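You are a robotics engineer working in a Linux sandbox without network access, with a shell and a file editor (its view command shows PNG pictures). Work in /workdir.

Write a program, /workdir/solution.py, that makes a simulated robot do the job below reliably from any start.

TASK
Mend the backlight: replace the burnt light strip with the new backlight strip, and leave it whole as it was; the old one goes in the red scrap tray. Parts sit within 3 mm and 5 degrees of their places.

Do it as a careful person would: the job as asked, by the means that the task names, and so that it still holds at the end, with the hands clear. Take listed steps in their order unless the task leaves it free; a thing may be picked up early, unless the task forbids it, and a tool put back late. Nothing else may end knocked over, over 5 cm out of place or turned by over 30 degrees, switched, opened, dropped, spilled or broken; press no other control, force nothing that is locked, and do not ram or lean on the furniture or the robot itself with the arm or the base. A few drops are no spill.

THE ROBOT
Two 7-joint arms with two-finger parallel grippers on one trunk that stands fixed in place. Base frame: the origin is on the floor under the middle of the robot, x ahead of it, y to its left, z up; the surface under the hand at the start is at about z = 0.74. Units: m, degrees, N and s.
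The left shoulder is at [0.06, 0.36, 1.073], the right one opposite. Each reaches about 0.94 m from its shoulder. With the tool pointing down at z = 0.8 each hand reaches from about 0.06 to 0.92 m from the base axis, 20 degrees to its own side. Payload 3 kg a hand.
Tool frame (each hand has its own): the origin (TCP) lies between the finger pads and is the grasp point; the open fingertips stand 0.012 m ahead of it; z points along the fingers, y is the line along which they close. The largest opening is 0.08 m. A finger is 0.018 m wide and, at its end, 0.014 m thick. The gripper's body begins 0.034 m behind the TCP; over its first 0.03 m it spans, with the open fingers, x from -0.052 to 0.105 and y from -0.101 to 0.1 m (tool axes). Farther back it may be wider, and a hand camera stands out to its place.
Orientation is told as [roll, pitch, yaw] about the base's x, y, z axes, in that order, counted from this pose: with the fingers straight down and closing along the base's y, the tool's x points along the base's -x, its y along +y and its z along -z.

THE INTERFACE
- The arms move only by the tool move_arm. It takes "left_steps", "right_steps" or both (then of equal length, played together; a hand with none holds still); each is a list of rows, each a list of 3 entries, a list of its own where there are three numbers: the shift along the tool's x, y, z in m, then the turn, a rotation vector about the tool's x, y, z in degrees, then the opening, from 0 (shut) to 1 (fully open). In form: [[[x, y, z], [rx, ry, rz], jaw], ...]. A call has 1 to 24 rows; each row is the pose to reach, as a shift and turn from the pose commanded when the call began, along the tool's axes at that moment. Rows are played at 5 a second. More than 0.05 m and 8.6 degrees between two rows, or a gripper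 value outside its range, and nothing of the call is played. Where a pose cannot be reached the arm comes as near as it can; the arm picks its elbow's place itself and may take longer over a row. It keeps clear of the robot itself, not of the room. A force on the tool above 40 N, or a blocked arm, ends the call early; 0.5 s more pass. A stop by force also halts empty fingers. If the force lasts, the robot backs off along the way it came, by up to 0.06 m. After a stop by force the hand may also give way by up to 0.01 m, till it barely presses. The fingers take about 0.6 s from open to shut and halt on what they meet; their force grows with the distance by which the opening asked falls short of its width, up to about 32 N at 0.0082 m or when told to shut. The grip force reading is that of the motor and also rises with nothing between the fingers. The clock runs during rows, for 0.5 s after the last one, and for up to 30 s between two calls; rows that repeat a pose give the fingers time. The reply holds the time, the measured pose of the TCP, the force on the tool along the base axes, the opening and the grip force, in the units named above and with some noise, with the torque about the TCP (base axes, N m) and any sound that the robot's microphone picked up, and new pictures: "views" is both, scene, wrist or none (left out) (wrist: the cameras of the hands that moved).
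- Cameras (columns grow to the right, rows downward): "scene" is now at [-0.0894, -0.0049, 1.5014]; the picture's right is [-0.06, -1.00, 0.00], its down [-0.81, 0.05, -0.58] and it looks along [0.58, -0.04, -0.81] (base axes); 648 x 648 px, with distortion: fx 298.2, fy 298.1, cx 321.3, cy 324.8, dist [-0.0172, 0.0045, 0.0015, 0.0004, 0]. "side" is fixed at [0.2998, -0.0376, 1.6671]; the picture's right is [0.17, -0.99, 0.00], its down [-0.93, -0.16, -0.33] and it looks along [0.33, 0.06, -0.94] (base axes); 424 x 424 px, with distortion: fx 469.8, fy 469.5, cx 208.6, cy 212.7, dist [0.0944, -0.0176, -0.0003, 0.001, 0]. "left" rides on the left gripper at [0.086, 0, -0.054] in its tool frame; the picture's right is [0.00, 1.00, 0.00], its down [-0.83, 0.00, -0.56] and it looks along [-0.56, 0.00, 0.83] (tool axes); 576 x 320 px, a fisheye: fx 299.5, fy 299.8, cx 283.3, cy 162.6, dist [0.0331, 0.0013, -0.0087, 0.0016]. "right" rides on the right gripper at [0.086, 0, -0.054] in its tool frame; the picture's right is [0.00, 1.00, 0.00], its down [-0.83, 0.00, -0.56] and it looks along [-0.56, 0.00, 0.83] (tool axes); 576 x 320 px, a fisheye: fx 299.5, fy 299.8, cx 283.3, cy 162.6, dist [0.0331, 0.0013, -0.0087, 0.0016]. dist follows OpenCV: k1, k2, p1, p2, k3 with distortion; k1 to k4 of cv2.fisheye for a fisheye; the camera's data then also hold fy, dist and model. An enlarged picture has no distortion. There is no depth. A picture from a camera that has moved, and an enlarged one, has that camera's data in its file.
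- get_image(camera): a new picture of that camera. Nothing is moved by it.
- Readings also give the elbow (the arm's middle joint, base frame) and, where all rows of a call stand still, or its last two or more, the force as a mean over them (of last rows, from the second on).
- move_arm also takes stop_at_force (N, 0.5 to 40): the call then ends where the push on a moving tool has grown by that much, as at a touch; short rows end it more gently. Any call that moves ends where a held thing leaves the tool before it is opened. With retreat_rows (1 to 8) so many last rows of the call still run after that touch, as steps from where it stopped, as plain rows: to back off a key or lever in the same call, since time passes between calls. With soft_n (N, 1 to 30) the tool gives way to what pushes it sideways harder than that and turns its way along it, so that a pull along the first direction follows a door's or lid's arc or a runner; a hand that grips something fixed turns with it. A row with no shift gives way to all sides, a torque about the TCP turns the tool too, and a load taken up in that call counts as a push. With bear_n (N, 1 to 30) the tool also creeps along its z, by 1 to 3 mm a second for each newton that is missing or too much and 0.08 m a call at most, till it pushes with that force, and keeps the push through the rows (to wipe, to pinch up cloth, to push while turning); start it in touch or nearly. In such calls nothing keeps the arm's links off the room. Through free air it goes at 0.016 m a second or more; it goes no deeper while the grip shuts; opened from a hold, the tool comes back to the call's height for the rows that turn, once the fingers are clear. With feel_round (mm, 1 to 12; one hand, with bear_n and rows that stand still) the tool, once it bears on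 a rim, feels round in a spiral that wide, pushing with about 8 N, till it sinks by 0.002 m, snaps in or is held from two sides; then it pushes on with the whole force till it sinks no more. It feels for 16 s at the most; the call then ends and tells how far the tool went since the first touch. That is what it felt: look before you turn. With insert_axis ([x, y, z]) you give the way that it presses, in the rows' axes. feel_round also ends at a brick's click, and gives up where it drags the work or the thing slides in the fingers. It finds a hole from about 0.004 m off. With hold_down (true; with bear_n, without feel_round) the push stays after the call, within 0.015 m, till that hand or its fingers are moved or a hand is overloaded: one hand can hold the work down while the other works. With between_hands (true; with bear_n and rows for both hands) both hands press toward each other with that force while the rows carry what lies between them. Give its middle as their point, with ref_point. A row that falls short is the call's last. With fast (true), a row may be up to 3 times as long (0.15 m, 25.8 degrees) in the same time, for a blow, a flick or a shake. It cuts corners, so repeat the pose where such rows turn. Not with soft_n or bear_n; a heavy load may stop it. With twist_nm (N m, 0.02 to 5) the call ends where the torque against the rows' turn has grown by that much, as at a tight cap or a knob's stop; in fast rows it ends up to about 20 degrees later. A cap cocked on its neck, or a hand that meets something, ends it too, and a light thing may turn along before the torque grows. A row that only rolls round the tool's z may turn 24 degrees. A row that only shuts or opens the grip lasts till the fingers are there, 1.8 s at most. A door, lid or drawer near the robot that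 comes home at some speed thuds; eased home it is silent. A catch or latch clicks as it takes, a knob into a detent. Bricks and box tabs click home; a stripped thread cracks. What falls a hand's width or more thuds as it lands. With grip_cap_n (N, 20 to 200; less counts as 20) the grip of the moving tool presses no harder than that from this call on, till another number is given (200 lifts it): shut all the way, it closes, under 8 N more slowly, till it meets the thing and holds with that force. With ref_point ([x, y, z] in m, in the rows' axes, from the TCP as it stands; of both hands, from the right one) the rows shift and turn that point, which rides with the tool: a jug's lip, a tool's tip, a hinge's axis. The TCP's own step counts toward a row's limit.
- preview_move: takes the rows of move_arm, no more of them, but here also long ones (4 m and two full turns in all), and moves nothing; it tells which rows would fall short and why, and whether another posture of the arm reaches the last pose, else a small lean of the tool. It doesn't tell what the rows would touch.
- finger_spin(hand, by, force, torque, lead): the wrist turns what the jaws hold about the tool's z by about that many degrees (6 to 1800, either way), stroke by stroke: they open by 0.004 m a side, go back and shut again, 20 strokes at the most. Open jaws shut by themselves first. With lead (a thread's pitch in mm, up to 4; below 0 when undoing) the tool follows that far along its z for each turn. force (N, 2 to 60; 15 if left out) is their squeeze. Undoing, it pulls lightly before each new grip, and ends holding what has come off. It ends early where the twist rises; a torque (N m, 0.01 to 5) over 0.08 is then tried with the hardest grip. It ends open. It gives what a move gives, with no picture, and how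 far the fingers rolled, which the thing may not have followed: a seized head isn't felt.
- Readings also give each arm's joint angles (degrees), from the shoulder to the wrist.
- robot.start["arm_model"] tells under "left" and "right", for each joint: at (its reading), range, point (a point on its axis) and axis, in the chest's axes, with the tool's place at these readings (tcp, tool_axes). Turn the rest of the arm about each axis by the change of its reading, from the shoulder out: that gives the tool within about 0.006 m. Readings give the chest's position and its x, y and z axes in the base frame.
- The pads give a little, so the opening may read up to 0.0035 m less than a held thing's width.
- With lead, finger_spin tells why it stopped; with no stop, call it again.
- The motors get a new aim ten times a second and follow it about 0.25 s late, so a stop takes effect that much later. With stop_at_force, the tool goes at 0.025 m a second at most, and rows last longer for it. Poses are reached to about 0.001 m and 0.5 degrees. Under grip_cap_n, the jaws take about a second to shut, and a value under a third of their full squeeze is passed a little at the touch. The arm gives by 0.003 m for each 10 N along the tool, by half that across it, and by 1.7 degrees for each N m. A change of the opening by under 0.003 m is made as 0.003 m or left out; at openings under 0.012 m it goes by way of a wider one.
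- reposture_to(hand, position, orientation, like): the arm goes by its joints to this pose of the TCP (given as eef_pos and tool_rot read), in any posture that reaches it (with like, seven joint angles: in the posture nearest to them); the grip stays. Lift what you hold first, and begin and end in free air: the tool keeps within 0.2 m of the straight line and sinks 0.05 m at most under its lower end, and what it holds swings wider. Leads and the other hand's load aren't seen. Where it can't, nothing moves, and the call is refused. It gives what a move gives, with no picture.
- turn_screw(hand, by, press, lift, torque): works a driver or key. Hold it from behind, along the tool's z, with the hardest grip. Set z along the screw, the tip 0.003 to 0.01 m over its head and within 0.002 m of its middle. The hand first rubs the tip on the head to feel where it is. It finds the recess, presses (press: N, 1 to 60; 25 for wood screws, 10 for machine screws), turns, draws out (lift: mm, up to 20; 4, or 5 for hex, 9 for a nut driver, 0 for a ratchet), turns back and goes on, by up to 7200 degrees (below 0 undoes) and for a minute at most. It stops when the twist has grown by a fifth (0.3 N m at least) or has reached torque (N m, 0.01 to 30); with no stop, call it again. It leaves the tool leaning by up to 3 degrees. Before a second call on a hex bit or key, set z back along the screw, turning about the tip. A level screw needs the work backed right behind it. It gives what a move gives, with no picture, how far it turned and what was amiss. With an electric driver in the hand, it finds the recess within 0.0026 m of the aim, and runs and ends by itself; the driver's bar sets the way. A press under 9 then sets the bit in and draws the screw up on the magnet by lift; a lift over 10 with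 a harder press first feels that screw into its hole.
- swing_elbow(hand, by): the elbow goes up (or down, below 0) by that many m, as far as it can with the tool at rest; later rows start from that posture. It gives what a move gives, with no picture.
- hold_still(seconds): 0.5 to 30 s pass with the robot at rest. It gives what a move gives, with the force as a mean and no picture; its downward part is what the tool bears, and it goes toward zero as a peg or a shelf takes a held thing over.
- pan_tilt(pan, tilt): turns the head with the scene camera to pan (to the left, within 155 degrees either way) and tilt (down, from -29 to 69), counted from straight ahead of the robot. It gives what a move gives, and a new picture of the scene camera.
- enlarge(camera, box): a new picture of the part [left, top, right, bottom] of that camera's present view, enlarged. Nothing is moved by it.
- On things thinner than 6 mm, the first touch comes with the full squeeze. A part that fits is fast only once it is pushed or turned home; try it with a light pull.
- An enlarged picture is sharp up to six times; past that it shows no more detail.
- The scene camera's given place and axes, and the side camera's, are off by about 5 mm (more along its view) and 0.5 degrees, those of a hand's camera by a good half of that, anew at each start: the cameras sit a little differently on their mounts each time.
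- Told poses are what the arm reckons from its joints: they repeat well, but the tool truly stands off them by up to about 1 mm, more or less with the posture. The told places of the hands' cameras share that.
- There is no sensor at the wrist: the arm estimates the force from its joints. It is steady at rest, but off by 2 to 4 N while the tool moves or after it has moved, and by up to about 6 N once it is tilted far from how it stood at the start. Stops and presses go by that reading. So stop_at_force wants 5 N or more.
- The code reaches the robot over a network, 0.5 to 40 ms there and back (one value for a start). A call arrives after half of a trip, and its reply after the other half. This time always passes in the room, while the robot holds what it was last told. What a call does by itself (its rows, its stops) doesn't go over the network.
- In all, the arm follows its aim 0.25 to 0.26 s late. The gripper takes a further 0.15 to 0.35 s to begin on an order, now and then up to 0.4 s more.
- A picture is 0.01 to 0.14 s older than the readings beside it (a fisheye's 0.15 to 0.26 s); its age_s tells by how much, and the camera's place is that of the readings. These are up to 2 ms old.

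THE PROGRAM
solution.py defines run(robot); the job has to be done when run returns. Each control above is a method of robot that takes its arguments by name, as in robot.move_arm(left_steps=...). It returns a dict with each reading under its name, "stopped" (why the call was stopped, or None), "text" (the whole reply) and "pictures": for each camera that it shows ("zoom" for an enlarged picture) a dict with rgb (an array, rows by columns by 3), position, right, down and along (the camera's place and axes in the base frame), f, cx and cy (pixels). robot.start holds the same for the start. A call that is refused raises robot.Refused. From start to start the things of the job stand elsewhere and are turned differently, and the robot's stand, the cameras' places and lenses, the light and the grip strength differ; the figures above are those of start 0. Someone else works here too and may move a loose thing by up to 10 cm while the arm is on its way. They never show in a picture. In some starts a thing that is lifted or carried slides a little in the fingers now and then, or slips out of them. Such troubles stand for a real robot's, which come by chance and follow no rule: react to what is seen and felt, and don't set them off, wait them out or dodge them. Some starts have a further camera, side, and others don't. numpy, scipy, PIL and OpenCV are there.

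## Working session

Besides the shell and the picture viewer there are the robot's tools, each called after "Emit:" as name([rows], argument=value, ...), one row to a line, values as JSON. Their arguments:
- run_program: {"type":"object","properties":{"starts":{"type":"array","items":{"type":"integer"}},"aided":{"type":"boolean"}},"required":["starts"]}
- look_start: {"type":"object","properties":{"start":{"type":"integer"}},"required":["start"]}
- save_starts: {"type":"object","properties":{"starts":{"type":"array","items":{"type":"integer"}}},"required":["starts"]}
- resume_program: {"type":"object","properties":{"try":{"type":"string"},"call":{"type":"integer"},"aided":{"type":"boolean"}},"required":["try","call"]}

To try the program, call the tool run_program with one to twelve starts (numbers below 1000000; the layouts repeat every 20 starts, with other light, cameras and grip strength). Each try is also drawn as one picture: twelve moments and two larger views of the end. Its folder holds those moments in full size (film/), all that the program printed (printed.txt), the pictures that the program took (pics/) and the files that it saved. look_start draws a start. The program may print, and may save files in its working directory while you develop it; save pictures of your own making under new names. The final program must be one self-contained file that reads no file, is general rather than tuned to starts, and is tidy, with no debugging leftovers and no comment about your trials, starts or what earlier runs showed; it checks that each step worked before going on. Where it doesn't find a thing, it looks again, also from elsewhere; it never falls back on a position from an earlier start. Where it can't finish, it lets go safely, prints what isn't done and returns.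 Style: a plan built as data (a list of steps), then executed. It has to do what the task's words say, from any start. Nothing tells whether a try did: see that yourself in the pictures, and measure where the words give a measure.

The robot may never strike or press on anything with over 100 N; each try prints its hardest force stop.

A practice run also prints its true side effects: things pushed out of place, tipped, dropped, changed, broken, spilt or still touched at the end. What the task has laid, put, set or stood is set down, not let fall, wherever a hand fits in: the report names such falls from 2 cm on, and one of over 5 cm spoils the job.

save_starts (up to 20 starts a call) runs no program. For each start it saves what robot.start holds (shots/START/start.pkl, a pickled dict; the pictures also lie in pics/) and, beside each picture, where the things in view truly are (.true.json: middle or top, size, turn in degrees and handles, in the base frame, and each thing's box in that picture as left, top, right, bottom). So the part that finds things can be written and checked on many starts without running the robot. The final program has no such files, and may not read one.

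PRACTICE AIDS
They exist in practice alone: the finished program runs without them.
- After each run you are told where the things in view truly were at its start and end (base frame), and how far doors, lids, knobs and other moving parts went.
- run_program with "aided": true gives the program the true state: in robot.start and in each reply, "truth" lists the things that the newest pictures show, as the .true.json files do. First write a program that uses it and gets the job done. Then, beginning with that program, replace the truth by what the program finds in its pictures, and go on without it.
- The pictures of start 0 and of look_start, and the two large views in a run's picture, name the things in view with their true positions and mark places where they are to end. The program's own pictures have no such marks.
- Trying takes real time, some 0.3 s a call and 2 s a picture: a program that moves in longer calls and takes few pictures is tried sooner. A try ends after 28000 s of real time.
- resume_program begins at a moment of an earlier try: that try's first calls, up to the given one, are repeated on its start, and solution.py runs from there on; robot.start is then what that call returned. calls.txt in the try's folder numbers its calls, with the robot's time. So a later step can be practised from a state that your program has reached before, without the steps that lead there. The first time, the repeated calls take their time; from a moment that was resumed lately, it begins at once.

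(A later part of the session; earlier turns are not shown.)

Emit:
run_program(starts=[0,2,3,4,8,10,11,12,15,19], aided=true)

```text
start 0: the program ran to its end; ended at 2277 s after 1177 calls; force stops 2, the hardest at 40 N; side effects: none; picture: runs/039_start0/film.png
truly, at the start (base frame, m): new backlight strip middle [0.617, 0.085, 0.763], turned 0.0 degrees; framed diffuser middle [0.647, -0.14, 0.782], turned -90.0 degrees; long rim bar middle [0.556, -0.14, 0.786], turned -90.0 degrees; long rim bar middle [0.738, -0.14, 0.786], turned -90.0 degrees; short rim bar middle [0.647, 0.012, 0.786], turned -90.0 degrees; short rim bar middle [0.647, -0.291, 0.786], turned -90.0 degrees; backlight scrap top [0.617, 0.195, 0.752], turned -90.0 degrees; red scrap tray middle [0.617, 0.195, 0.759], turned -90.0 degrees; repair board middle [0.617, -0.17, 0.749], turned -90.0 degrees; backlight pan middle [0.647, -0.14, 0.768], turned -90.0 degrees; yellow cloth middle [0.82, 0.434, 0.76], its own corners [[0.727, 0.504, 0.741], [0.762, 0.402, 0.741], [0.882, 0.339, 0.741], [0.813, 0.52, 0.758]], 22% lying open
truly, at the end (base frame, m): backlight strip middle [0.589, -0.141, 0.762], turned -90.0 degrees; backlight strip middle [0.699, -0.141, 0.762], turned -90.0 degrees; new backlight strip middle [0.632, -0.14, 0.755], turned -90.0 degrees; framed diffuser middle [0.685, -0.48, 0.755], turned -90.0 degrees; blue support pin middle [0.59, -0.063, 0.767], turned -90.0 degrees; blue support pin middle [0.59, -0.167, 0.767], turned -90.0 degrees; blue support pin middle [0.645, -0.063, 0.77], turned -161.0 degrees; blue support pin middle [0.645, -0.167, 0.768], turned -90.0 degrees; blue support pin middle [0.7, -0.063, 0.767], turned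 -90.0 degrees; blue support pin middle [0.7, -0.167, 0.767], turned -90.0 degrees; long rim bar middle [0.502, -0.279, 0.754], turned -90.0 degrees; long rim bar middle [0.464, -0.168, 0.754], turned -90.0 degrees; short rim bar middle [0.503, -0.049, 0.754], turned -176.0 degrees; short rim bar middle [0.54, -0.529, 0.754], turned 0.0 degrees; burnt light strip middle [0.617, 0.195, 0.757], turned 0.0 degrees; backlight scrap top [0.617, 0.195, 0.752], turned -90.0 degrees

start 2: the program ran to its end; ended at 2098 s after 1617 calls; force stops 6, the hardest at 40 N; side effects: none; picture: runs/039_start2/film.png
truly, at the start (base frame, m): new backlight strip middle [0.467, 0.185, 0.763], turned 0.0 degrees; framed diffuser middle [0.497, -0.04, 0.782], turned -90.0 degrees; long rim bar middle [0.406, -0.04, 0.786], turned -90.0 degrees; long rim bar middle [0.588, -0.04, 0.786], turned -90.0 degrees; short rim bar middle [0.497, 0.111, 0.786], turned -90.0 degrees; short rim bar middle [0.497, -0.191, 0.786], turned -90.0 degrees; backlight scrap top [0.467, 0.295, 0.752], turned -90.0 degrees; leaflet middle [0.756, -0.128, 0.873], turned -88.0 degrees; red scrap tray middle [0.467, 0.295, 0.759], turned -90.0 degrees; backlight pan middle [0.497, -0.04, 0.768], turned -90.0 degrees; repair board middle [0.467, -0.07, 0.749], turned -90.0 degrees; yellow cloth middle [0.67, 0.534, 0.76], its own corners [[0.577, 0.603, 0.741], [0.612, 0.502, 0.741], [0.733, 0.439, 0.741], [0.663, 0.62, 0.758]], 22% lying open
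truly, at the end (base frame, m): new backlight strip middle [0.498, -0.042, 0.762], turned -90.0 degrees; framed diffuser middle [0.498, -0.041, 0.782], turned -90.0 degrees; long rim bar middle [0.407, -0.042, 0.786], turned -90.0 degrees; long rim bar middle [0.589, -0.041, 0.786], turned -90.0 degrees; short rim bar middle [0.498, 0.11, 0.786], turned -90.0 degrees; short rim bar middle [0.392, -0.43, 0.754], turned -180.0 degrees; burnt light strip middle [0.466, 0.291, 0.757], turned 0.0 degrees; backlight scrap top [0.467, 0.294, 0.752], turned -90.0 degrees; red scrap tray middle [0.467, 0.294, 0.759], turned -90.0 degrees; white lead plug middle [0.596, -0.593, 0.752], turned 0.0 degrees; repair board middle [0.467, -0.07, 0.749], turned -90.0 degrees; grey lead plug middle [0.583, -0.653, 0.752], turned -2.0 degrees; yellow cloth middle [0.67, 0.534, 0.76], its own corners [[0.577, 0.603, 0.741], [0.612, 0.502, 0.741], [0.733, 0.439, 0.741], [0.663, 0.62, 0.758]], 22% lying open; backlight pan middle [0.498, -0.041, 0.768], turned -90.0 degrees; leaflet middle [0.756, -0.128, 0.873], turned -88.0 degrees; lead board middle [0.69, -0.648, 0.744], turned -90.0 degrees

start 3: the program ran to its end; ended at 1754 s after 1359 calls; force stops 4, the hardest at 42 N; side effects: none; picture: runs/039_start3/film.png
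truly, at the start (base frame, m): new backlight strip middle [0.617, 0.135, 0.763], turned 0.0 degrees; framed diffuser middle [0.647, -0.09, 0.782], turned -90.0 degrees; long rim bar middle [0.556, -0.09, 0.786], turned -90.0 degrees; long rim bar middle [0.738, -0.09, 0.786], turned -90.0 degrees; short rim bar middle [0.647, 0.061, 0.786], turned -90.0 degrees; short rim bar middle [0.647, -0.241, 0.786], turned -90.0 degrees; backlight scrap top [0.617, 0.245, 0.752], turned -90.0 degrees; red scrap tray middle [0.617, 0.245, 0.759], turned -90.0 degrees; repair board middle [0.617, -0.12, 0.749], turned -90.0 degrees; backlight pan middle [0.647, -0.09, 0.768], turned -90.0 degrees
truly, at the end (base frame, m): new backlight strip middle [0.652, -0.09, 0.762], turned -90.0 degrees; framed diffuser middle [0.652, -0.09, 0.782], turned -90.0 degrees; long rim bar middle [0.561, -0.09, 0.786], turned -90.0 degrees; long rim bar middle [0.744, -0.089, 0.786], turned -90.0 degrees; short rim bar middle [0.652, 0.061, 0.786], turned -90.0 degrees; short rim bar middle [0.653, -0.241, 0.786], turned -90.0 degrees; burnt light strip middle [0.619, 0.242, 0.757], turned 0.0 degrees; backlight scrap top [0.617, 0.245, 0.752], turned -90.0 degrees; red scrap tray middle [0.617, 0.245, 0.759], turned -90.0 degrees; white lead plug middle [0.746, -0.643, 0.752], turned 0.0 degrees; repair board middle [0.618, -0.12, 0.749], turned -90.0 degrees; grey lead plug middle [0.733, -0.703, 0.752], turned -2.0 degrees; yellow cloth middle [0.82, 0.484, 0.76], its own corners [[0.727, 0.553, 0.741], [0.762, 0.452, 0.741], [0.883, 0.389, 0.741], [0.813, 0.57, 0.758]], 22% lying open; backlight pan middle [0.652, -0.09, 0.768], turned -90.0 degrees; leaflet middle [0.918, -0.211,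 0.873], turned -89.0 degrees; lead board middle [0.84, -0.698, 0.744], turned -90.0 degrees

start 4: the program ran to its end; ended at 1390 s after 1014 calls; force stops 5, the hardest at 40 N; side effects: none; picture: runs/039_start4/film.png
truly, at the start (base frame, m): new backlight strip middle [0.517, 0.085, 0.763], turned 0.0 degrees; framed diffuser middle [0.547, -0.14, 0.782], turned -90.0 degrees; long rim bar middle [0.456, -0.14, 0.786], turned -90.0 degrees; long rim bar middle [0.638, -0.14, 0.786], turned -90.0 degrees; short rim bar middle [0.547, 0.011, 0.786], turned -90.0 degrees; short rim bar middle [0.547, -0.291, 0.786], turned -90.0 degrees; backlight scrap top [0.517, 0.195, 0.752], turned -90.0 degrees; red scrap tray middle [0.517, 0.195, 0.759], turned -90.0 degrees; backlight pan middle [0.547, -0.14, 0.768], turned -90.0 degrees; repair board middle [0.517, -0.17, 0.749], turned -90.0 degrees; leaflet middle [0.824, -0.093, 0.873], turned -90.0 degrees; yellow cloth middle [0.72, 0.434, 0.76], its own corners [[0.627, 0.503, 0.741], [0.662, 0.402, 0.741], [0.783, 0.339, 0.741], [0.713, 0.52, 0.758]], 22% lying open
truly, at the end (base frame, m): new backlight strip middle [0.546, -0.142, 0.762], turned -90.0 degrees; framed diffuser middle [0.546, -0.142, 0.782], turned -90.0 degrees; long rim bar middle [0.455, -0.142, 0.786], turned -90.0 degrees; long rim bar middle [0.637, -0.143, 0.786], turned -90.0 degrees; short rim bar middle [0.547, 0.009, 0.786], turned -90.0 degrees; short rim bar middle [0.545, -0.293, 0.786], turned -90.0 degrees; burnt light strip middle [0.518, 0.194, 0.757], turned 0.0 degrees; backlight scrap top [0.517, 0.195, 0.752], turned -90.0 degrees; red scrap tray middle [0.517, 0.195, 0.759],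 turned -90.0 degrees; white lead plug middle [0.646, -0.693, 0.752], turned 0.0 degrees; repair board middle [0.517, -0.17, 0.749], turned -90.0 degrees; grey lead plug middle [0.633, -0.753, 0.752], turned -2.0 degrees; yellow cloth middle [0.72, 0.434, 0.76], its own corners [[0.627, 0.503, 0.741], [0.662, 0.402, 0.741], [0.783, 0.339, 0.741], [0.713, 0.52, 0.758]], 22% lying open; backlight pan middle [0.546, -0.142, 0.768], turned -90.0 degrees; blue lead plug middle [0.603, -0.808, 0.752], turned -4.0 degrees; lead board middle [0.74, -0.748, 0.744], turned -90.0 degrees

start 8: the program ran to its end; ended at 1411 s after 966 calls; force stops 2, the hardest at 40 N; side effects: none; picture: runs/039_start8/film.png
truly, at the start (base frame, m): new backlight strip middle [0.517, 0.085, 0.763], turned 0.0 degrees; framed diffuser middle [0.547, -0.14, 0.782], turned -90.0 degrees; long rim bar middle [0.456, -0.14, 0.786], turned -90.0 degrees; long rim bar middle [0.638, -0.14, 0.786], turned -90.0 degrees; short rim bar middle [0.547, 0.011, 0.786], turned -90.0 degrees; short rim bar middle [0.547, -0.291, 0.786], turned -90.0 degrees; backlight scrap top [0.517, 0.195, 0.752], turned -90.0 degrees; repair board middle [0.517, -0.17, 0.749], turned -90.0 degrees; backlight pan middle [0.547, -0.14, 0.768], turned -90.0 degrees; red scrap tray middle [0.517, 0.195, 0.759], turned -90.0 degrees; leaflet middle [0.835, -0.169, 0.873], turned -99.0 degrees; yellow cloth middle [0.72, 0.434, 0.76], its own corners [[0.627, 0.504, 0.741], [0.662, 0.402, 0.741], [0.782, 0.339, 0.741], [0.713, 0.52, 0.758]], 22% lying open
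truly, at the end (base frame, m): new backlight strip middle [0.547, -0.133, 0.762], turned -90.0 degrees; framed diffuser middle [0.547, -0.133, 0.782], turned -90.0 degrees; long rim bar middle [0.455, -0.133, 0.786], turned -90.0 degrees; long rim bar middle [0.638, -0.133, 0.786], turned -90.0 degrees; short rim bar middle [0.549, 0.009, 0.783], turned -90.0 degrees; short rim bar middle [0.547, -0.284, 0.786], turned -90.0 degrees; burnt light strip middle [0.516, 0.193, 0.757], turned 0.0 degrees; backlight scrap top [0.517, 0.195, 0.752], turned -90.0 degrees; red scrap tray middle [0.517, 0.195, 0.759], turned -90.0 degrees; white lead plug middle [0.646, -0.693, 0.752], turned 0.0 degrees; repair board middle [0.517, -0.17, 0.749], turned -90.0 degrees; backlight pan middle [0.547, -0.133, 0.768], turned -90.0 degrees; grey lead plug middle [0.634, -0.753, 0.752], turned -2.0 degrees; yellow cloth middle [0.72, 0.434, 0.76], its own corners [[0.627, 0.504, 0.741], [0.662, 0.402, 0.741], [0.782, 0.339, 0.741], [0.713, 0.52, 0.758]], 22% lying open; white lead middle [0.74, -0.693, 0.751]; blue lead plug middle [0.604, -0.808, 0.752], turned -4.0 degrees

start 10: the program ran to its end; ended at 1098 s after 816 calls; force stops 3, the hardest at 41 N; side effects: none; picture: runs/039_start10/film.png
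truly, at the start (base frame, m): new backlight strip middle [0.517, 0.135, 0.763], turned 0.0 degrees; framed diffuser middle [0.547, -0.09, 0.782], turned -90.0 degrees; long rim bar middle [0.456, -0.09, 0.786], turned -90.0 degrees; long rim bar middle [0.638, -0.09, 0.786], turned -90.0 degrees; short rim bar middle [0.547, 0.061, 0.786], turned -90.0 degrees; short rim bar middle [0.547, -0.241, 0.786], turned -90.0 degrees; backlight scrap top [0.517, 0.245, 0.752], turned -90.0 degrees; repair board middle [0.517, -0.12, 0.749], turned -90.0 degrees; red scrap tray middle [0.517, 0.245, 0.759], turned -90.0 degrees; backlight pan middle [0.547, -0.09, 0.768], turned -90.0 degrees; yellow cloth middle [0.72, 0.484, 0.76], its own corners [[0.627, 0.553, 0.741], [0.662, 0.452, 0.741], [0.783, 0.389, 0.741], [0.713, 0.57, 0.758]], 22% lying open; leaflet middle [0.812, -0.171, 0.873], turned -86.0 degrees
truly, at the end (base frame, m): new backlight strip middle [0.55, -0.092, 0.762], turned -89.0 degrees; framed diffuser middle [0.55, -0.092, 0.782], turned -89.0 degrees; long rim bar middle [0.459, -0.093, 0.786], turned -89.0 degrees; long rim bar middle [0.641, -0.091, 0.786], turned -89.0 degrees; short rim bar middle [0.548, 0.059, 0.786], turned -89.0 degrees; short rim bar middle [0.552, -0.243, 0.786], turned -89.0 degrees; burnt light strip middle [0.518, 0.244, 0.757], turned 0.0 degrees; backlight scrap top [0.517, 0.245, 0.752], turned -90.0 degrees; red scrap tray middle [0.517, 0.245, 0.759], turned -90.0 degrees; white lead plug middle [0.646, -0.643, 0.752], turned 0.0 degrees; repair board middle [0.517, -0.12, 0.749], turned -90.0 degrees; grey lead plug middle [0.633, -0.703, 0.752], turned -2.0 degrees; yellow cloth middle [0.72, 0.484, 0.76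], its own corners [[0.627, 0.553, 0.741], [0.662, 0.452, 0.741], [0.783, 0.389, 0.741], [0.713, 0.57, 0.758]], 22% lying open; white lead middle [0.74, -0.643, 0.751]; backlight pan middle [0.55, -0.092, 0.768], turned -89.0 degrees; leaflet middle [0.812, -0.171, 0.873], turned -86.0 degrees

start 11: the program ran to its end; ended at 1094 s after 783 calls; force stops 0; side effects: none; picture: runs/039_start11/film.png
truly, at the start (base frame, m): new backlight strip middle [0.617, 0.135, 0.763], turned 0.0 degrees; framed diffuser middle [0.647, -0.09, 0.782], turned -90.0 degrees; long rim bar middle [0.556, -0.09, 0.786], turned -90.0 degrees; long rim bar middle [0.738, -0.09, 0.786], turned -90.0 degrees; short rim bar middle [0.647, 0.061, 0.786], turned -90.0 degrees; short rim bar middle [0.647, -0.241, 0.786], turned -90.0 degrees; backlight scrap top [0.617, 0.245, 0.752], turned -90.0 degrees; repair board middle [0.617, -0.12, 0.749], turned -90.0 degrees; red scrap tray middle [0.617, 0.245, 0.759], turned -90.0 degrees; backlight pan middle [0.647, -0.09, 0.768], turned -90.0 degrees
truly, at the end (base frame, m): new backlight strip middle [0.65, -0.093, 0.762], turned -91.0 degrees; framed diffuser middle [0.65, -0.093, 0.782], turned -91.0 degrees; long rim bar middle [0.559, -0.092, 0.786], turned -91.0 degrees; long rim bar middle [0.741, -0.094, 0.786], turned -91.0 degrees; short rim bar middle [0.652, 0.058, 0.786], turned -91.0 degrees; short rim bar middle [0.648, -0.244, 0.786], turned -91.0 degrees; burnt light strip middle [0.617, 0.244, 0.757], turned 0.0 degrees; backlight scrap top [0.617, 0.245, 0.752], turned -90.0 degrees; red scrap tray middle [0.617, 0.245, 0.759], turned -90.0 degrees; white lead plug middle [0.746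, -0.643, 0.752], turned 0.0 degrees; repair board middle [0.617, -0.12, 0.749], turned -90.0 degrees; grey lead plug middle [0.733, -0.703, 0.752], turned -2.0 degrees; yellow cloth middle [0.82, 0.484, 0.76], its own corners [[0.727, 0.553, 0.741], [0.762, 0.452, 0.741], [0.883, 0.389, 0.741], [0.813, 0.57, 0.758]], 22% lying open; backlight pan middle [0.65, -0.093, 0.768], turned -91.0 degrees; lead board middle [0.84, -0.698, 0.744], turned -90.0 degrees; grey lead middle [0.84, -0.703, 0.751]

start 12: the program ran to its end; ended at 1048 s after 781 calls; force stops 2, the hardest at 40 N; side effects: none; picture: runs/039_start12/film.png
truly, at the start (base frame, m): new backlight strip middle [0.517, 0.085, 0.763], turned 0.0 degrees; framed diffuser middle [0.547, -0.14, 0.782], turned -90.0 degrees; long rim bar middle [0.456, -0.14, 0.786], turned -90.0 degrees; long rim bar middle [0.638, -0.14, 0.786], turned -90.0 degrees; short rim bar middle [0.547, 0.011, 0.786], turned -90.0 degrees; short rim bar middle [0.547, -0.291, 0.786], turned -90.0 degrees; backlight scrap top [0.509, 0.172, 0.752], turned -98.0 degrees; red scrap tray middle [0.509, 0.172, 0.759], turned -98.0 degrees; repair board middle [0.517, -0.17, 0.749], turned -90.0 degrees; backlight pan middle [0.547, -0.14, 0.768], turned -90.0 degrees; leaflet middle [0.818, -0.254, 0.873], turned -88.0 degrees; white lead plug middle [0.646, -0.693, 0.752], turned 0.0 degrees
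truly, at the end (base frame, m): new backlight strip middle [0.551, -0.142, 0.762], turned -90.0 degrees; framed diffuser middle [0.551, -0.143, 0.782], turned -90.0 degrees; long rim bar middle [0.459, -0.142, 0.786], turned -90.0 degrees; long rim bar middle [0.642, -0.143, 0.786], turned -90.0 degrees; short rim bar middle [0.552, 0.009, 0.786], turned -90.0 degrees; short rim bar middle [0.549, -0.294, 0.786], turned -90.0 degrees; burnt light strip middle [0.508, 0.17, 0.757], turned -7.0 degrees; backlight scrap top [0.509, 0.172, 0.752], turned -98.0 degrees; red scrap tray middle [0.509, 0.172, 0.759], turned -98.0 degrees; white lead plug middle [0.646, -0.693, 0.752], turned 0.0 degrees; repair board middle [0.517, -0.17, 0.749], turned -90.0 degrees; grey lead plug middle [0.634, -0.753, 0.752], turned -2.0 degrees; yellow cloth middle [0.72, 0.434, 0.76], its own corners [[0.627, 0.504, 0.741], [0.662, 0.402, 0.741], [0.782, 0.339, 0.741], [0.713, 0.52, 0.758]], 22% lying open; backlight pan middle [0.55, -0.142, 0.768], turned -90.0 degrees; leaflet middle [0.818, -0.254, 0.873], turned -88.0 degrees; blue lead plug middle [0.604, -0.808, 0.752], turned -4.0 degrees

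start 15: the program ran to its end; ended at 1685 s after 1045 calls; force stops 5, the hardest at 40 N; side effects: none; picture: runs/039_start15/film.png
truly, at the start (base frame, m): new backlight strip middle [0.467, 0.185, 0.763], turned 0.0 degrees; framed diffuser middle [0.497, -0.04, 0.782], turned -90.0 degrees; long rim bar middle [0.406, -0.04, 0.786], turned -90.0 degrees; long rim bar middle [0.588, -0.04, 0.786], turned -90.0 degrees; short rim bar middle [0.497, 0.111, 0.786], turned -90.0 degrees; short rim bar middle [0.497, -0.191, 0.786], turned -90.0 degrees; backlight scrap top [0.467, 0.295, 0.752], turned -90.0 degrees; red scrap tray middle [0.467, 0.295, 0.759], turned -90.0 degrees; yellow cloth middle [0.67, 0.534, 0.76], its own corners [[0.577, 0.603, 0.741], [0.612, 0.502, 0.741], [0.733, 0.439, 0.741], [0.663, 0.62, 0.758]], 22% lying open; leaflet middle [0.781, -0.105, 0.873], turned -81.0 degrees; backlight pan middle [0.497, -0.04, 0.768], turned -90.0 degrees; repair board middle [0.467, -0.07, 0.749], turned -90.0 degrees
truly, at the end (base frame, m): new backlight strip middle [0.472, -0.042, 0.755], turned -89.0 degrees; framed diffuser middle [0.498, -0.039, 0.782], turned -90.0 degrees; long rim bar middle [0.502, -0.037, 0.783], turned -89.0 degrees; long rim bar middle [0.589, -0.039, 0.786], turned -89.0 degrees; short rim bar middle [0.352, 0.05, 0.754], turned 180.0 degrees; short rim bar middle [0.391, -0.431, 0.754], turned 0.0 degrees; burnt light strip middle [0.466, 0.294, 0.757], turned 0.0 degrees; backlight scrap top [0.467, 0.295, 0.752], turned -90.0 degrees; red scrap tray middle [0.467, 0.295, 0.759], turned -90.0 degrees; white lead plug middle [0.596, -0.593, 0.752], turned 0.0 degrees; repair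 board middle [0.467, -0.07, 0.749], turned -90.0 degrees; grey lead plug middle [0.583, -0.653, 0.752], turned -2.0 degrees; backlight pan middle [0.498, -0.039, 0.768], turned -90.0 degrees; yellow cloth middle [0.67, 0.534, 0.76], its own corners [[0.577, 0.603, 0.741], [0.612, 0.502, 0.741], [0.733, 0.439, 0.741], [0.663, 0.62, 0.758]], 22% lying open; white lead middle [0.69, -0.593, 0.751]; blue lead plug middle [0.553, -0.708, 0.752], turned -4.0 degrees

start 19: the program ran to its end; ended at 945 s after 696 calls; force stops 1, the hardest at 40 N; side effects: none; picture: runs/039_start19/film.png
truly, at the start (base frame, m): new backlight strip middle [0.517, 0.085, 0.763], turned 0.0 degrees; framed diffuser middle [0.547, -0.14, 0.782], turned -90.0 degrees; long rim bar middle [0.456, -0.14, 0.786], turned -90.0 degrees; long rim bar middle [0.638, -0.14, 0.786], turned -90.0 degrees; short rim bar middle [0.547, 0.011, 0.786], turned -90.0 degrees; short rim bar middle [0.547, -0.291, 0.786], turned -90.0 degrees; backlight scrap top [0.517, 0.195, 0.752], turned -90.0 degrees; red scrap tray middle [0.517, 0.195, 0.759], turned -90.0 degrees; backlight pan middle [0.547, -0.14, 0.768], turned -90.0 degrees; repair board middle [0.517, -0.17, 0.749], turned -90.0 degrees; leaflet middle [0.844, -0.1, 0.873], turned -80.0 degrees; yellow cloth middle [0.72, 0.434, 0.76], its own corners [[0.627, 0.504, 0.741], [0.662, 0.402, 0.741], [0.782, 0.339, 0.741], [0.713, 0.52, 0.758]], 22% lying open
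truly, at the end (base frame, m): new backlight strip middle [0.548, -0.142, 0.762], turned -91.0 degrees; framed diffuser middle [0.548, -0.142, 0.782], turned -90.0 degrees; long rim bar middle [0.457, -0.142, 0.786], turned -90.0 degrees; long rim bar middle [0.639, -0.143, 0.786], turned -91.0 degrees; short rim bar middle [0.549, 0.009, 0.786], turned -90.0 degrees; short rim bar middle [0.547, -0.293, 0.786], turned -90.0 degrees; burnt light strip middle [0.516, 0.194, 0.757], turned 0.0 degrees; backlight scrap top [0.517, 0.195, 0.752], turned -90.0 degrees; red scrap tray middle [0.517, 0.195, 0.759], turned -90.0 degrees; white lead plug middle [0.646, -0.693, 0.752], turned 0.0 degrees; repair board middle [0.517, -0.17, 0.749], turned -90.0 degrees; grey lead plug middle [0.634, -0.753, 0.752], turned -2.0 degrees; yellow cloth middle [0.72, 0.434, 0.76], its own corners [[0.627, 0.504, 0.741], [0.662, 0.402, 0.741], [0.782, 0.339, 0.741], [0.713, 0.52, 0.758]], 22% lying open; backlight pan middle [0.548, -0.142, 0.768], turned -90.0 degrees; blue lead plug middle [0.604, -0.808, 0.752], turned -4.0 degrees; lead board middle [0.74, -0.748, 0.744], turned -90.0 degrees
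```

```bash
cd /workdir && python lg.py 39 0 15 8 | sed 's/.*| scrap bs/scrap bs/' | cut -c1-3000
```

```text
##### runs/039_start0
scrap bs | +ns <DROP down 0.70 [-1,-1,29] 0 #467 > <G [([0,5,9],0)> <TRUE [-3,-1,6] h 22 -89.0 tilt 29 > <GR -0.0 -0.00 low -1.8 > <is not between fingers. #483 > <G [([0,-4,9],0)> <TRUE [-16,-1,-1] h 13 -89.0 tilt 179 > <is not where it was. #522 > <STOCK>  <G [([0,-8,9],0)> <TRUE [-16,-1,-1] h 13 -89.0 tilt 179 > <is not where it was. #595 > <G [([1,0,9],0)> <TRUE [-16,-1,-1] h 13 -89.0 tilt 179 > <is not where it was. #634 > <G [([1,-5,9],0)> <TRUE [-16,-1,-1] h 13 -89.0 tilt 179 > <is not where it was. #673 > <G [([1,-5,9],0)> <TRUE [-16,-1,-1] h 13 -89.0 tilt 179 > <is not where it was. #712 > <STOCK>  <G [([1,0,9],0)> <TRUE [-16,-1,-1] h 13 -89.0 tilt 179 > <is not where it was. #785 > <G [([1,-5,9],0)> <TRUE [-16,-1,-1] h 13 -89.0 tilt 179 > <is not where it was. #823 > <TRUE [-16,-1,-1] h 13 -89.0 tilt 179 > <is not to be seen. #856 > <GAVE UP put in the > | give_  | +rsp t3.8 | +lsp <DROP down 0.62 [-2,77,29] 0 #912 > <G [([-2,77,6],0)])> <TRUE [-2,78,12] h 16 -167.0 tilt 2 > <there is nothing to hold down. #932 > <G [([0,77,6],0)])> <TRUE [-1,78,12] h 16 -166.0 tilt 1 > <there is nothing to hold down. #954 > <STOCK>  <G [([0,77,6],0)])> <TRUE [-1,78,12] h 16 -165.0 tilt 1 > <there is nothing to hold down. #1002 > <G [([0,77,6],0)])> <TRUE [-1,78,12] h 16 -165.0 tilt 0 > <there is nothing to hold down. #1026 > <G [([-2,77,6],0)])> <TRUE [-1,78,12] h 16 -165.0 tilt 0 > <there is nothing to hold down. #1049 > <G [([0,77,6],0)])> <TRUE [-1,78,12] h 16 -164.0 tilt 0 > <there is nothing to hold down. #1073 > <STOCK>  <G [([0,77,6],0)])> <TRUE [-1,77,12] h 16 -163.0 tilt 0 > <there is nothing to hold down. #1121 > <G [([0,77,6],0)])> <TRUE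 [-1,77,12] h 16 -163.0 tilt 0 > <there is nothing to hold down. #1144 > <G [([-2,77,6],0)])> <TRUE [-2,77,12] h 16 -161.0 tilt 1 > <there is nothing to hold down. #1167 > <GAVE UP put in the > | give_  <Not done: put in ; put in diffuser; put in ; put in ; put in ; put in  #1176> END 2276.9
##### runs/039_start15
scrap bs | +ns <DROP across 0.94 [0,0,49] 0 #433 > <G [([-7,-1,9],1)> <TRUE [-25,-3,-1] h 14 -89.0 tilt 179 > <is not where it was. #445 > <G [([-10,20,18],2)> <TRUE [-25,-3,-1] h 14 -89.0 tilt 179 > <is not where it was. #458 > <STOCK>  <G [([-10,19,18],2)> <TRUE [-25,-3,-1] h 14 -89.0 tilt 179 > <is not where it was. #506 > <G [([-10,20,17],2)> <TRUE [-25,-3,-1] h 14 -89.0 tilt 179 > <is not where it was. #520 > <G [([-7,-1,9],1)> <TRUE [-25,-3,-1] h 14 -89.0 tilt 179 > <is not where it was. #539 > <G [([-10,19,18],2)> <TRUE [-25,-3,-1] h 14 -89.0 tilt 179 > <is not where it was. #552 > <STOCK>  <G [([-7,0,9],1)> <TRUE [-25,-3,-1] h 14 -89.0 tilt 179 > <is not where it was. #600 > <G [([-10,20,18],2)> <TRUE [-25,-3,-1] h 14 -89.0 tilt 179 > <is not where it was. #614 > <G [([-10,20,18],2)> <TRUE [-25,-3,-1] h 14 -89.0 tilt 179 > <is not where it was. #628 > <GAVE UP put in the > | give_  | +rsp t4.6 | +lsp t1.1 | +d t1.0 | +frb t1.6 | +nrb <DROP across 0.77 [-78,1,49] 0 #773 > <G [([-79,-20,35],2)> <TRUE [-78,-19,30] h 24 -89.0 tilt 90 > <GR 45.0 -0.00 low 2.8 > t9.7 t9.7 t9.7 t10.2 <ROLL #852 > <does not go into its seat. #868 > <G [([5,2,57],0)> <TRUE [5,3,29] h 12 -89.0 tilt 180 > <GR 0.0 -0.00 low -2.9 > <is not between fingers. #887 > <STOCK>  <G [([5,-2,57],0)> <TRUE [5,3,29] h 12 -89.0 tilt 180 > <GR -0.0 0.00 low -3.0 > <is not between fingers. #918 > <G [([5,-3,57],0)> <TRUE [5,3,29] h 12 -89.0 tilt 180 > <is not where it was. #932 > <G [([5,-3,57],0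)> <TRUE [5,3,29] h 12 -89.0 tilt 180 > <GR -0.0 -0.00 low -3.1 > <is not between fingers. #950 > <G [([5,-4,57],0)> <TRUE [5,3,29] h 12 -89.0 tilt 180 > <GR 0.0 -0.00 low -3.1 > <is not between fingers. #969 > <STOCK>  <G [([5,-3,57],0)> <TRUE [5,3,29] h 12 -89.0 tilt 180 > <GR 0.0 0.00 low -3.3 > <is not between fingers. #1001 > <G [([5,-4,57],1)> <TRUE [5,3,29] h 12 -89.0 tilt 180 > <GR 0.0 -0.00 low -3.3 > <is not between fingers. #1019 > <G [([5,-4,57],0)> <TRUE [5,3,29] h 12 -89.0 tilt 180 > <GR 0.0 0.00 low -3.0 > <is not between fingers. #1037 > <GAVE UP put in the > | give_  <Not done: put in ; put in ; put in ; look backlight over #1044 #1044> END 1685.3
##### runs/039_start8
scrap bs | +ns t-0.1 | +rsp t2.4 | +lsp t3.1 | +d <#487 left the tool> <row 5 (right hand): held thing left tool #487> <G diffuser [([36,-340,0],0)> <TRUE diffuser [37,-340,0] h 14 -90.0 tilt 0 > <GR -0.0 0.00 low -3.8 > <DROP diffuser up 0.99 [40,-340,79] 0 #531 > <G diffuser [([40,-340,0],0)> <TRUE diffuser [41,-340,0] h 14 -90.0 tilt 0 > <GR 0.0 0.00 low -3.8 > <#575 left the tool> <row 3 (right hand): held thing left tool #575> <STOCK>  <G diffuser [([37,-321,0],0)> <TRUE diffuser [38,-321,0] h 14 -90.0 tilt 0 > <GR 0.0 -0.00 low -3.8 > t0.3 | +frb t1.7 | +nrb t2.0 | +lrb <DROP across 0.96 [0,137,49] 90 #732 > <G [([0,143,41],90)> <TRUE [2,137,29] h 12 -90.0 tilt 0 > <GR 0.0 0.00 low -1.0 > <is not between fingers. #748 > <G [([11,148,41],90)> <TRUE [1,141,29] h 12 -90.0 tilt 0 > <GR -0.0 -0.00 low -0.5 > <is not between fingers. #764 > <STOCK>  <G [([-4,152,41],90)> <TRUE [1,146,29] h 12 -90.0 tilt 0 > <is not between fingers. #787 > <G [([-4,154,41],90)> <TRUE [1,148,29] h 12 -90.0 tilt 0 > <is not between fingers. #804 > <G [([-3,154,41],90)> <TRUE [1,147,29] h 12 -90.0 tilt 0 > <is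 not between fingers. #820 > <G [([-3,153,41],90)> <TRUE [1,146,29] h 12 -89.0 tilt 0 > <is not between fingers. #837 > <STOCK>  <G [([-4,155,41],91)> <TRUE [1,149,29] h 12 -90.0 tilt 0 > <is not between fingers. #861 > <G [([0,154,41],90)> <TRUE [1,148,29] h 12 -90.0 tilt 0 > <is not between fingers. #877 > <G [([0,154,41],90)> <TRUE [2,148,29] h 12 -90.0 tilt 0 > <is not between fingers. #894 > <GAVE UP put in the > | give_  | +rrb <pan is not where it was. #918 > t1.6 | finis  END 1411.4
```

```bash
cd /workdir && python lg.py 39 2 3 4 10 11 12 19 | cut -c1-3600
```

```text
##### runs/039_start10
 | surve  | calib r | calib l | find_  | -rrb <#82 40Nl> | -lrb | -nrb <#161 40Nl> | -frb | -d | find_  <ROW 0 > | -lsp | -rsp <DROP across 0.16 [-32,-96,49] 0 #321 > <G [([-18,-64,6],0)])> <TRUE [-16,-63,4] h 16 -90.0 tilt 0 > <GR 0.0 90.00 low -2.0 > | scrap bs | +ns t-0.0 | +rsp t3.7 | +lsp <DROP down 0.25 [0,77,29] 0 #452 > <G [([-28,83,6],0)])> <TRUE [-28,84,-2] h 23 -101.0 tilt 132 > <STANCE #463 tip 96 [-0.3 1.4 0.0] T(-0,-0,-8 -11 tilt 132) -101.0 > <G [([-26,82,6],0)])> <TRUE [-28,84,-2] h 23 -101.0 tilt 132 > <STANCE #471 tip 90 [-1.7 -0.1 0.0] T(-1,2,-8 -11 tilt 132) -101.0 > <GR 0.0 0.00 low -2.0 > <STAND UP #477 > <G [([39,-355,6],0)])> <TRUE [41,-354,-4] h 23 -17.0 tilt 132 > <STANCE #495 tip -180 [2.0 -1.9 0.0] T(1,3,-10 -17 tilt 132) -17.0 > <TIP (-22,42) #495 > <G [([37,-366,6],0)])> <TRUE [40,-365,0] h 16 -1.0 tilt 90 > <STANCE #514 tip -180 [3.7 -1.5 0.0] T(-0,2,-6 -1 tilt 90) -1.0 > <GR 0.0 0.00 low -2.0 > <G [([38,-353,6],0)])> <TRUE [40,-354,0] h 16 -1.0 tilt 90 > <STANCE #538 tip -180 [2.2 -2.8 0.0] T(0,2,-6 -1 tilt 90) -1.0 > <TIP (-22,42) #538 > <G [([36,-357,6],0)])> <TRUE [40,-357,2] h 16 25.0 tilt 0 > <GR 0.0 -0.00 low -2.0 > <STOOD > t4.4 | +d t0.2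 | +frb <ends do not show > <is not where it was. #644 > <G [([-181,-31,0],0)> <TRUE [-181,-29,0] h 12 -90.0 tilt 0 > <GR 0.0 0.00 low -1.4 > t1.7 <#708 40Nr> | +nrb t4.1 | +lrb t1.6 | +rrb t1.4 | finis  END 1097.6
##### runs/039_start11
 | surve  | calib r | calib l | find_  | -rrb | -lrb <DROP across 0.91 [-144,90,49] 0 #138 > <G [([-133,93,0],7)> <TRUE [-134,94,-1] h 12 -173.0 tilt 0 > <GR 45.0 0.00 low 1.5 > | -nrb <DROP down 0.52 [-144,-140,44] 0 #213 > <G [([-144,-140,0],0)> <TRUE [-145,-140,-1] h 12 -90.0 tilt 0 > <GR 0.0 0.00 low -1.1 > | -frb | -d | find_  <ROW 0 > | -lsp | -rsp | scrap bs | +ns t-0.3 | +rsp t4.1 | +lsp t2.9 | +d t0.6 | +frb t2.1 | +nrb <ends do not show > <is not where it was. #571 > <G [([-143,-141,-1],0)> <TRUE [-144,-140,-1] h 12 -90.0 tilt 0 > <GR -0.0 -0.00 low -1.6 > <DROP across 0.49 [-93,-37,49] 0 #617 > <G [([-109,-67,-1],0)> <TRUE [-109,-66,-1] h 12 -90.0 tilt 0 > <GR 0.0 0.00 low 39.3 > <DRAG F=7 to [-132,-138,0] > <had to be slid clear first. #634 > <STOCK>  <G [([-133,-141,-1],0)> <TRUE [-133,-140,-1] h 12 -90.0 tilt 0 > <GR 30.0 0.00 low -0.8 > t1.1 | +lrb t1.8 | +rrb t1.3 | finis  END 1093.5
##### runs/039_start12
 | surve  | calib r | calib l | find_  | -rrb <DROP across 0.70 [-89,-356,49] -13 #90 > <G [([-73,-320,0],-27)> <TRUE [-73,-320,0] h 12 -26.0 tilt 0 > <GR 0.0 0.00 low -1.7 > | -lrb | -nrb | -frb <#236 40Nl> | -d | find_  <ROW 0 > | -lsp <DROP across 0.51 [-132,137,49] 0 #310 > <G [([-128,131,6],0)])> <TRUE [-124,132,-1] h 16 -90.0 tilt 0 > <GR 0.0 -90.00 low -2.0 > | -rsp | scrap bs | +ns t0.0 | +rsp t1.8 | +lsp <DROP up 0.63 [-182,161,49] 0 #475 > <G [([-186,161,6],0)])> <TRUE [-182,161,-1] h 16 179.0 tilt 0 > <GR 0.0 0.00 low -2.0 > <#502 40Nl> t3.8 | +d t-0.5 | +frb t1.6 | +nrb t1.5 | +lrb <DROP up 0.36 [-145,91,39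] 0 #637 > <G [([-144,90,0],0)> <TRUE [-144,90,-1] h 12 -180.0 tilt 0 > <GR 0.0 0.00 low -1.6 > t1.9 | +rrb <DROP up 0.34 [-104,-389,39] -1 #713 > <G [([-103,-389,0],-1)> <TRUE [-104,-388,0] h 12 -1.0 tilt 0 > <GR 0.0 -0.00 low -1.5 > t1.8 | finis  END 1048.0
##### runs/039_start19
 | surve  | calib r | calib l | find_  | -rrb | -lrb | -nrb | -frb <#204 40Nl> <DROP up 0.68 [92,-1,58] 0 #210 > <G [([88,6,41],0)> <TRUE [92,1,33] h 12 -90.0 tilt 0 > | -d <DROP diffuser across 0.81 [38,-321,79] 0 #271 > <G diffuser [([32,-273,24],0)> <TRUE diffuser [32,-274,0] h 60 -90.0 tilt 9 > <GR 0.0 -0.00 low -25.3 > | find_  <ROW 0 > | -lsp | -rsp | scrap bs | +ns <DROP up 0.36 [-30,225,49] 90 #421 > <G [([-31,224,10],90)> <TRUE [-30,224,10] h 10 0.0 tilt 0 > <GR -0.0 0.00 low -7.5 > t0.0 | +rsp t3.6 | +lsp t2.0 | +d t0.2 | +frb t1.1 | +nrb t1.3 | +lrb t2.0 | +rrb t1.8 | finis  END 945.5 
##### runs/039_start2
 | surve  | calib r | calib l | find_  | -rrb <DROP across 0.23 [-45,-254,49] -52 #83 > <G [([-41,-224,0],-61)> <TRUE [-41,-225,0] h 12 -65.0 tilt 90 > <GR 0.0 0.00 low -1.6 > <#98 40Nr> | -lrb | -nrb | -frb <DROP across 0.89 [-182,-29,59] 0 #235 > <G [([-161,-28,0],-1)> <TRUE [-164,-29,0] h 12 -90.0 tilt 0 > <GR 0.0 0.00 low 10.2 > <DRAG F=6 to [-181,-28,0] > <had to be slid clear first. #252 > <G [([-183,-29,0],-4)> <TRUE [-183,-29,0] h 12 -93.0 tilt 0 > <GR 0.0 -0.00 low -1.7 > | -d <DROP diffuser down 0.46 [40,-340,44] 0 #296 > <G diffuser [([39,-339,1],0)> <TRUE diffuser [40,-340,0] h 14 -90.0 tilt 0 > <GR 0.0 -0.00 low -4.8 > | find_  <ROW 0 > | -lsp | -rsp | scrap bs | +ns t-0.2 | +rsp <DROP up 0.93 [-98,-230,49] 0 #474 > <G [([-86,-236,6],0)])> <TRUE [-83,-237,-6] h 23 -129.0 tilt 132 > <STANCE #486 tip -114 [2.4 -2.2 0.0] T(1,2,-12 -39 tilt 132) -129.0 > <GR 0.0 180.00 low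 -2.0 > <#491 40Nr> <STAND UP #493 > <G [([38,-357,6],0)])> <TRUE [40,-355,-4] h 23 -15.0 tilt 132 > <STANCE #511 tip 0 [2.3 1.0 0.0] T(-0,1,-10 -15 tilt 132) -15.0 > <TIP (42,-22) #511 > <G [([36,-345,6],0)])> <TRUE [40,-346,0] h 16 0.0 tilt 90 > <STANCE #530 tip 0 [3.0 -0.8 0.0] T(1,-0,-6 0 tilt 90) 0.0 > <GR 0.0 0.00 low -2.0 > <G [([37,-357,6],0)])> <TRUE [40,-356,0] h 16 0.0 tilt 90 > <STANCE #554 tip 0 [3.3 1.0 0.0] T(0,-0,-6 0 tilt 90) 0.0 > <TIP (42,-22) #554 > <G [([36,-351,6],0)])> <TRUE [39,-352,2] h 16 21.0 tilt 0 > <GR 0.0 -0.00 low -2.0 > <STOOD > <pan is not where it was. #608 > <#616 40Nr> <pan is not where it was. #636 > <#644 40Nr> t2.4 | +lsp t4.4 | +d t0.3 | +frb t1.4 | +nrb <DROP across 0.68 [-77,0,49] 0 #783 > <G [([-80,-39,36],0)> <TRUE [-80,-39,29] h 26 -90.0 tilt 90 > <GR 45.0 0.00 low 1.4 > t9.3 t9.8 t9.6 t9.6 <ROLL #862 > <does not go into its seat. #878 > <G [([5,1,29],0)> <TRUE [6,1,29] h 12 -90.0 tilt 180 > <GR 0.0 -0.00 low -1.5 > t10.2 t10.1 t9.6 t9.7 <ROLL #958 > <does not go into its seat. #974 > <STOCK>  <G [([9,3,29],-1)> <TRUE [9,1,29] h 12 -90.0 tilt 90 > <GR -0.0 0.00 low -1.3 > t9.9 t10.9 t10.7 t11.1 <ROLL #1066 > <does not go into its seat. #1082 > <G [([6,2,29],0)> <TRUE [6,1,29] h 12 -90.0 tilt 0 > <GR 0.0 -0.00 low -1.8 > t7.8 t3.2 | +lrb t2.8 | +rrb <DROP down 0.98 [1,-153,43] -90 #1205 > <ends do not show > <is not where it was. #1226 > <G [([-104,-388,0],0)> <TRUE [-104,-389,0] h 12 -4.0 tilt 90 > <GR 0.0 0.00 low -1.8 > t10.0 t10.7 t10.4 t10.8 <ROLL #1308 > <does not go into its seat. #1324 > <STOCK > <G [([2,0,29],-90)> <TRUE [3,0,29] h 12 30.0 tilt 90 > <GR -0.0 -0.00 low -1.4 > <#1368 left the tool> <row 7 (right hand): held thing left tool #1368> <G [([-74,-311,0],-30)> <TRUE [-71,-307,0] h 12 150.0 tilt 180 > <GR 0.0 -0.00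 low -1.8 > <is not where it was. #1408 > <G [([-107,-387,0],0)> <TRUE [-105,-390,0] h 12 -180.0 tilt 180 > <GR 0.0 0.00 low -0.9 > <ends do not show > <is not where it was. #1446 > <G [([-108,-387,0],0)> <TRUE [-105,-390,0] h 12 -180.0 tilt 180 > <GR 0.0 -0.00 low -0.9 > <#1465 40Nr> <ends do not show > <is not where it was. #1486 > <STOCK > <G [([-106,-387,0],0)> <TRUE [-104,-390,0] h 12 180.0 tilt 180 > <GR -0.0 -0.00 low -1.0 > <ends do not show > <is not where it was. #1524 > <G [([-108,-388,0],0)> <TRUE [-105,-390,0] h 12 -180.0 tilt 180 > <GR 0.0 -0.00 low -0.8 > <#1542 40Nr> <ends do not show > <is not where it was. #1563 > <G [([-107,-387,0],0)> <TRUE [-105,-390,0] h 12 -180.0 tilt 180 > <GR 0.0 0.00 low -0.9 > <ends do not show > <is not where it was. #1602 > <GAVE UP put in the > | give_  | finis  END 2098.3
##### runs/039_start3
 | surve  | calib r | calib l | find_  | -rrb | -lrb | -nrb | -frb <DROP across 0.22 [-25,-12,58] 0 #211 > <G [([20,-9,29],1)> <TRUE [16,-10,29] h 24 -90.0 tilt 2 > <GR 0.0 -0.00 low -7.0 > <#235 40Nr> | -d | find_  <ROW 0 > | -lsp | -rsp <#330 left the tool> <row 12 (right hand): held thing left tool; commanded pose i #330> <G [([-83,-196,6],0)])> <TRUE [-82,-195,0] h 16 -110.0 tilt 0 > <GR 0.0 0.00 low -2.0 > | scrap bs | +ns t-0.0 | +rsp t4.3 | +lsp t3.9 | +d t0.7 | +frb <ends do not show > <is not where it was. #508 > <G [([-181,-29,0],0)> <TRUE [-184,-30,0] h 12 -90.0 tilt 0 > <GR 0.0 -0.00 low -1.5 > <DROP across 0.31 [-51,-15,49] 0 #555 > <G [([-53,-20,35],-4)> <TRUE [-54,-20,29] h 25 -94.0 tilt 90 > <GR -0.0 0.00 low -7.3 > t9.0 t9.0 t9.0 t8.8 <ROLL #634 > <does not go into its seat. #650 > <STOCK>  <G [([5,6,29],1)> <TRUE [4,3,29] h 12 -89.0 tilt 180 > <GR 0.0 0.00 low -1.3 > t9.8 t10.3 t10.4 <pan is not where it was. #748 >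 <pan is not where it was. #776 > t9.8 t5.2 <#832 40Nr> t5.3 <#861 40Nr> t5.7 <#890 40Nr> <ROLL #896 > <does not go into its seat. #912 > <G [([12,1,29],1)> <TRUE [10,1,29] h 12 -90.0 tilt 90 > <GR 0.0 0.00 low -1.2 > <pan is not where it was. #958 > t9.5 t9.7 t9.4 t9.5 <ROLL #1020 > <does not go into its seat. #1036 > <G [([9,3,29],1)> <TRUE [8,2,29] h 12 -89.0 tilt 0 > <GR 0.0 -0.00 low -1.4 > t1.6 | +nrb <DROP down 0.99 [-87,0,42] 0 #1116 > <ends do not show > <is not where it was. #1138 > <G [([-142,-139,0],0)> <TRUE [-145,-139,0] h 12 -90.0 tilt 0 > <GR 0.0 0.00 low -1.5 > <ends do not show > <is not where it was. #1175 > <STOCK>  <G [([-142,-140,0],0)> <TRUE [-145,-140,0] h 12 -90.0 tilt 0 > <GR -0.0 0.00 low -1.5 > t2.0 | +lrb <DROP down 0.30 [4,151,42] 90 #1273 > t1.6 | +rrb t2.2 | finis  END 1753.9
##### runs/039_start4
 | surve  | calib r | calib l | find_  | -rrb | -lrb | -nrb | -frb | -d | find_  <ROW 0 > | -lsp <DROP down 0.73 [-183,160,44] 0 #271 > <G [([-189,194,6],0)])> <TRUE [-185,195,-3] h 16 1.0 tilt 90 > <STANCE #281 tip -180 [3.5 1.9 0.0 ] T(0,-1,-9 1 tilt 90) 1.0 > <G [([-189,195,6],0)])> <TRUE [-185,195,-3] h 16 1.0 tilt 90 > <STANCE #289 tip -180 [4.1 -1.4 0.0 ] T(0,2,-9 1 tilt 90) 1.0 > <GR 0.0 0.00 low -2.0 > <STAND UP #295 > <G [([37,-353,6],0)])> <TRUE [41,-354,-1] h 16 0.0 tilt 90 > <STANCE #314 tip -180 [3.6 -2.7 0.0 ] T(0,1,-7 0 tilt 90) 0.0 > <TIP (-22,42) #314 > <G [([37,-357,6],0)])> <TRUE [39,-356,1] h 16 -67.0 tilt 0 > <GR 0.0 0.00 low -2.0 > <STOOD > <#349 40Nr> <#350 40Nr> | -rsp <DROP up 0.18 [-1,-28,41] 0 #381 > <G [([1,-39,6],0)])> <TRUE [1,-39,7] h 17 19.0 tilt 90 > <STANCE #391 tip -162 [0.6 0.4 0.0 ] T(-0,-1,1 19 tilt 90) 19.0 > <GR -5.0 0.00 low -2.0 > <STAND UP #397 > <G [([37,-354,6],0)])> <TRUE [41,-353,-1] h 16 0.0 tilt 90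 > <STANCE #415 tip -180 [3.4 -0.9 0.0 ] T(0,2,-7 0 tilt 90) 0.0 > <TIP (-22,42) #415 > <G [([37,-356,6],0)])> <TRUE [40,-356,1] h 16 -71.0 tilt 0 > <GR 0.0 0.00 low -2.0 > <STOOD > | scrap bs | +ns t-0.2 | +rsp t4.8 | +lsp <DROP across 0.34 [-74,109,49] 0 #552 > <G [([-118,127,6],0)])> <TRUE [-57,76,10] h 15 -90.0 tilt 0 > <GR 0.0 -75.00 low -2.0 > <#579 40Nl> <is not between fingers. #593 > <G [([-168,207,6],0)])> <TRUE [-165,208,-1] h 16 -148.0 tilt 0 > <GR 0.0 0.00 low -2.0 > <#610 40Nl> <#621 40Nl> t4.5 | +d <DROP diffuser down 0.92 [-2,-3,57] 0 #675 > <G diffuser [([-2,-3,27],0)> <TRUE diffuser [-2,-2,26] h 14 -90.0 tilt 0 > <GR -0.0 -0.00 low -1.5 > t-0.0 | +frb t1.4 | +nrb <DROP across 0.17 [-111,-71,49] 0 #776 > <G [([-128,-108,0],0)> <TRUE [-128,-108,-1] h 12 -90.0 tilt 0 > <GR -45.0 0.00 low 19.8 > <DRAG F=12 to [-139,-154,0] > <had to be slid clear first. #793 > <G [([-141,-158,0],0)> <TRUE [-140,-157,-1] h 12 -90.0 tilt 0 > <GR 15.0 0.00 low -1.2 > <ends do not show > <is not where it was. #831 > <STOCK > <G [([-105,-391,0],0)> <TRUE [-105,-390,-1] h 12 0.0 tilt 0 > <G [([-145,89,0],0)> <TRUE [-145,90,-1] h 12 -180.0 tilt 0 > <TRUE [-28,334,3] h 10 0.0 tilt 0 > <G [([-144,-138,0],0)> <TRUE [-143,-137,-1] h 12 -90.0 tilt 0 > <GR 0.0 -0.00 low -1.5 > t1.8 | +lrb t2.0 | +rrb <ends do not show > <is not where it was. #948 > <G [([-105,-391,0],0)> <TRUE [-105,-390,-1] h 12 0.0 tilt 0 > <GR 0.0 0.00 low -1.7 > t1.3 | finis  END 1389.8
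```

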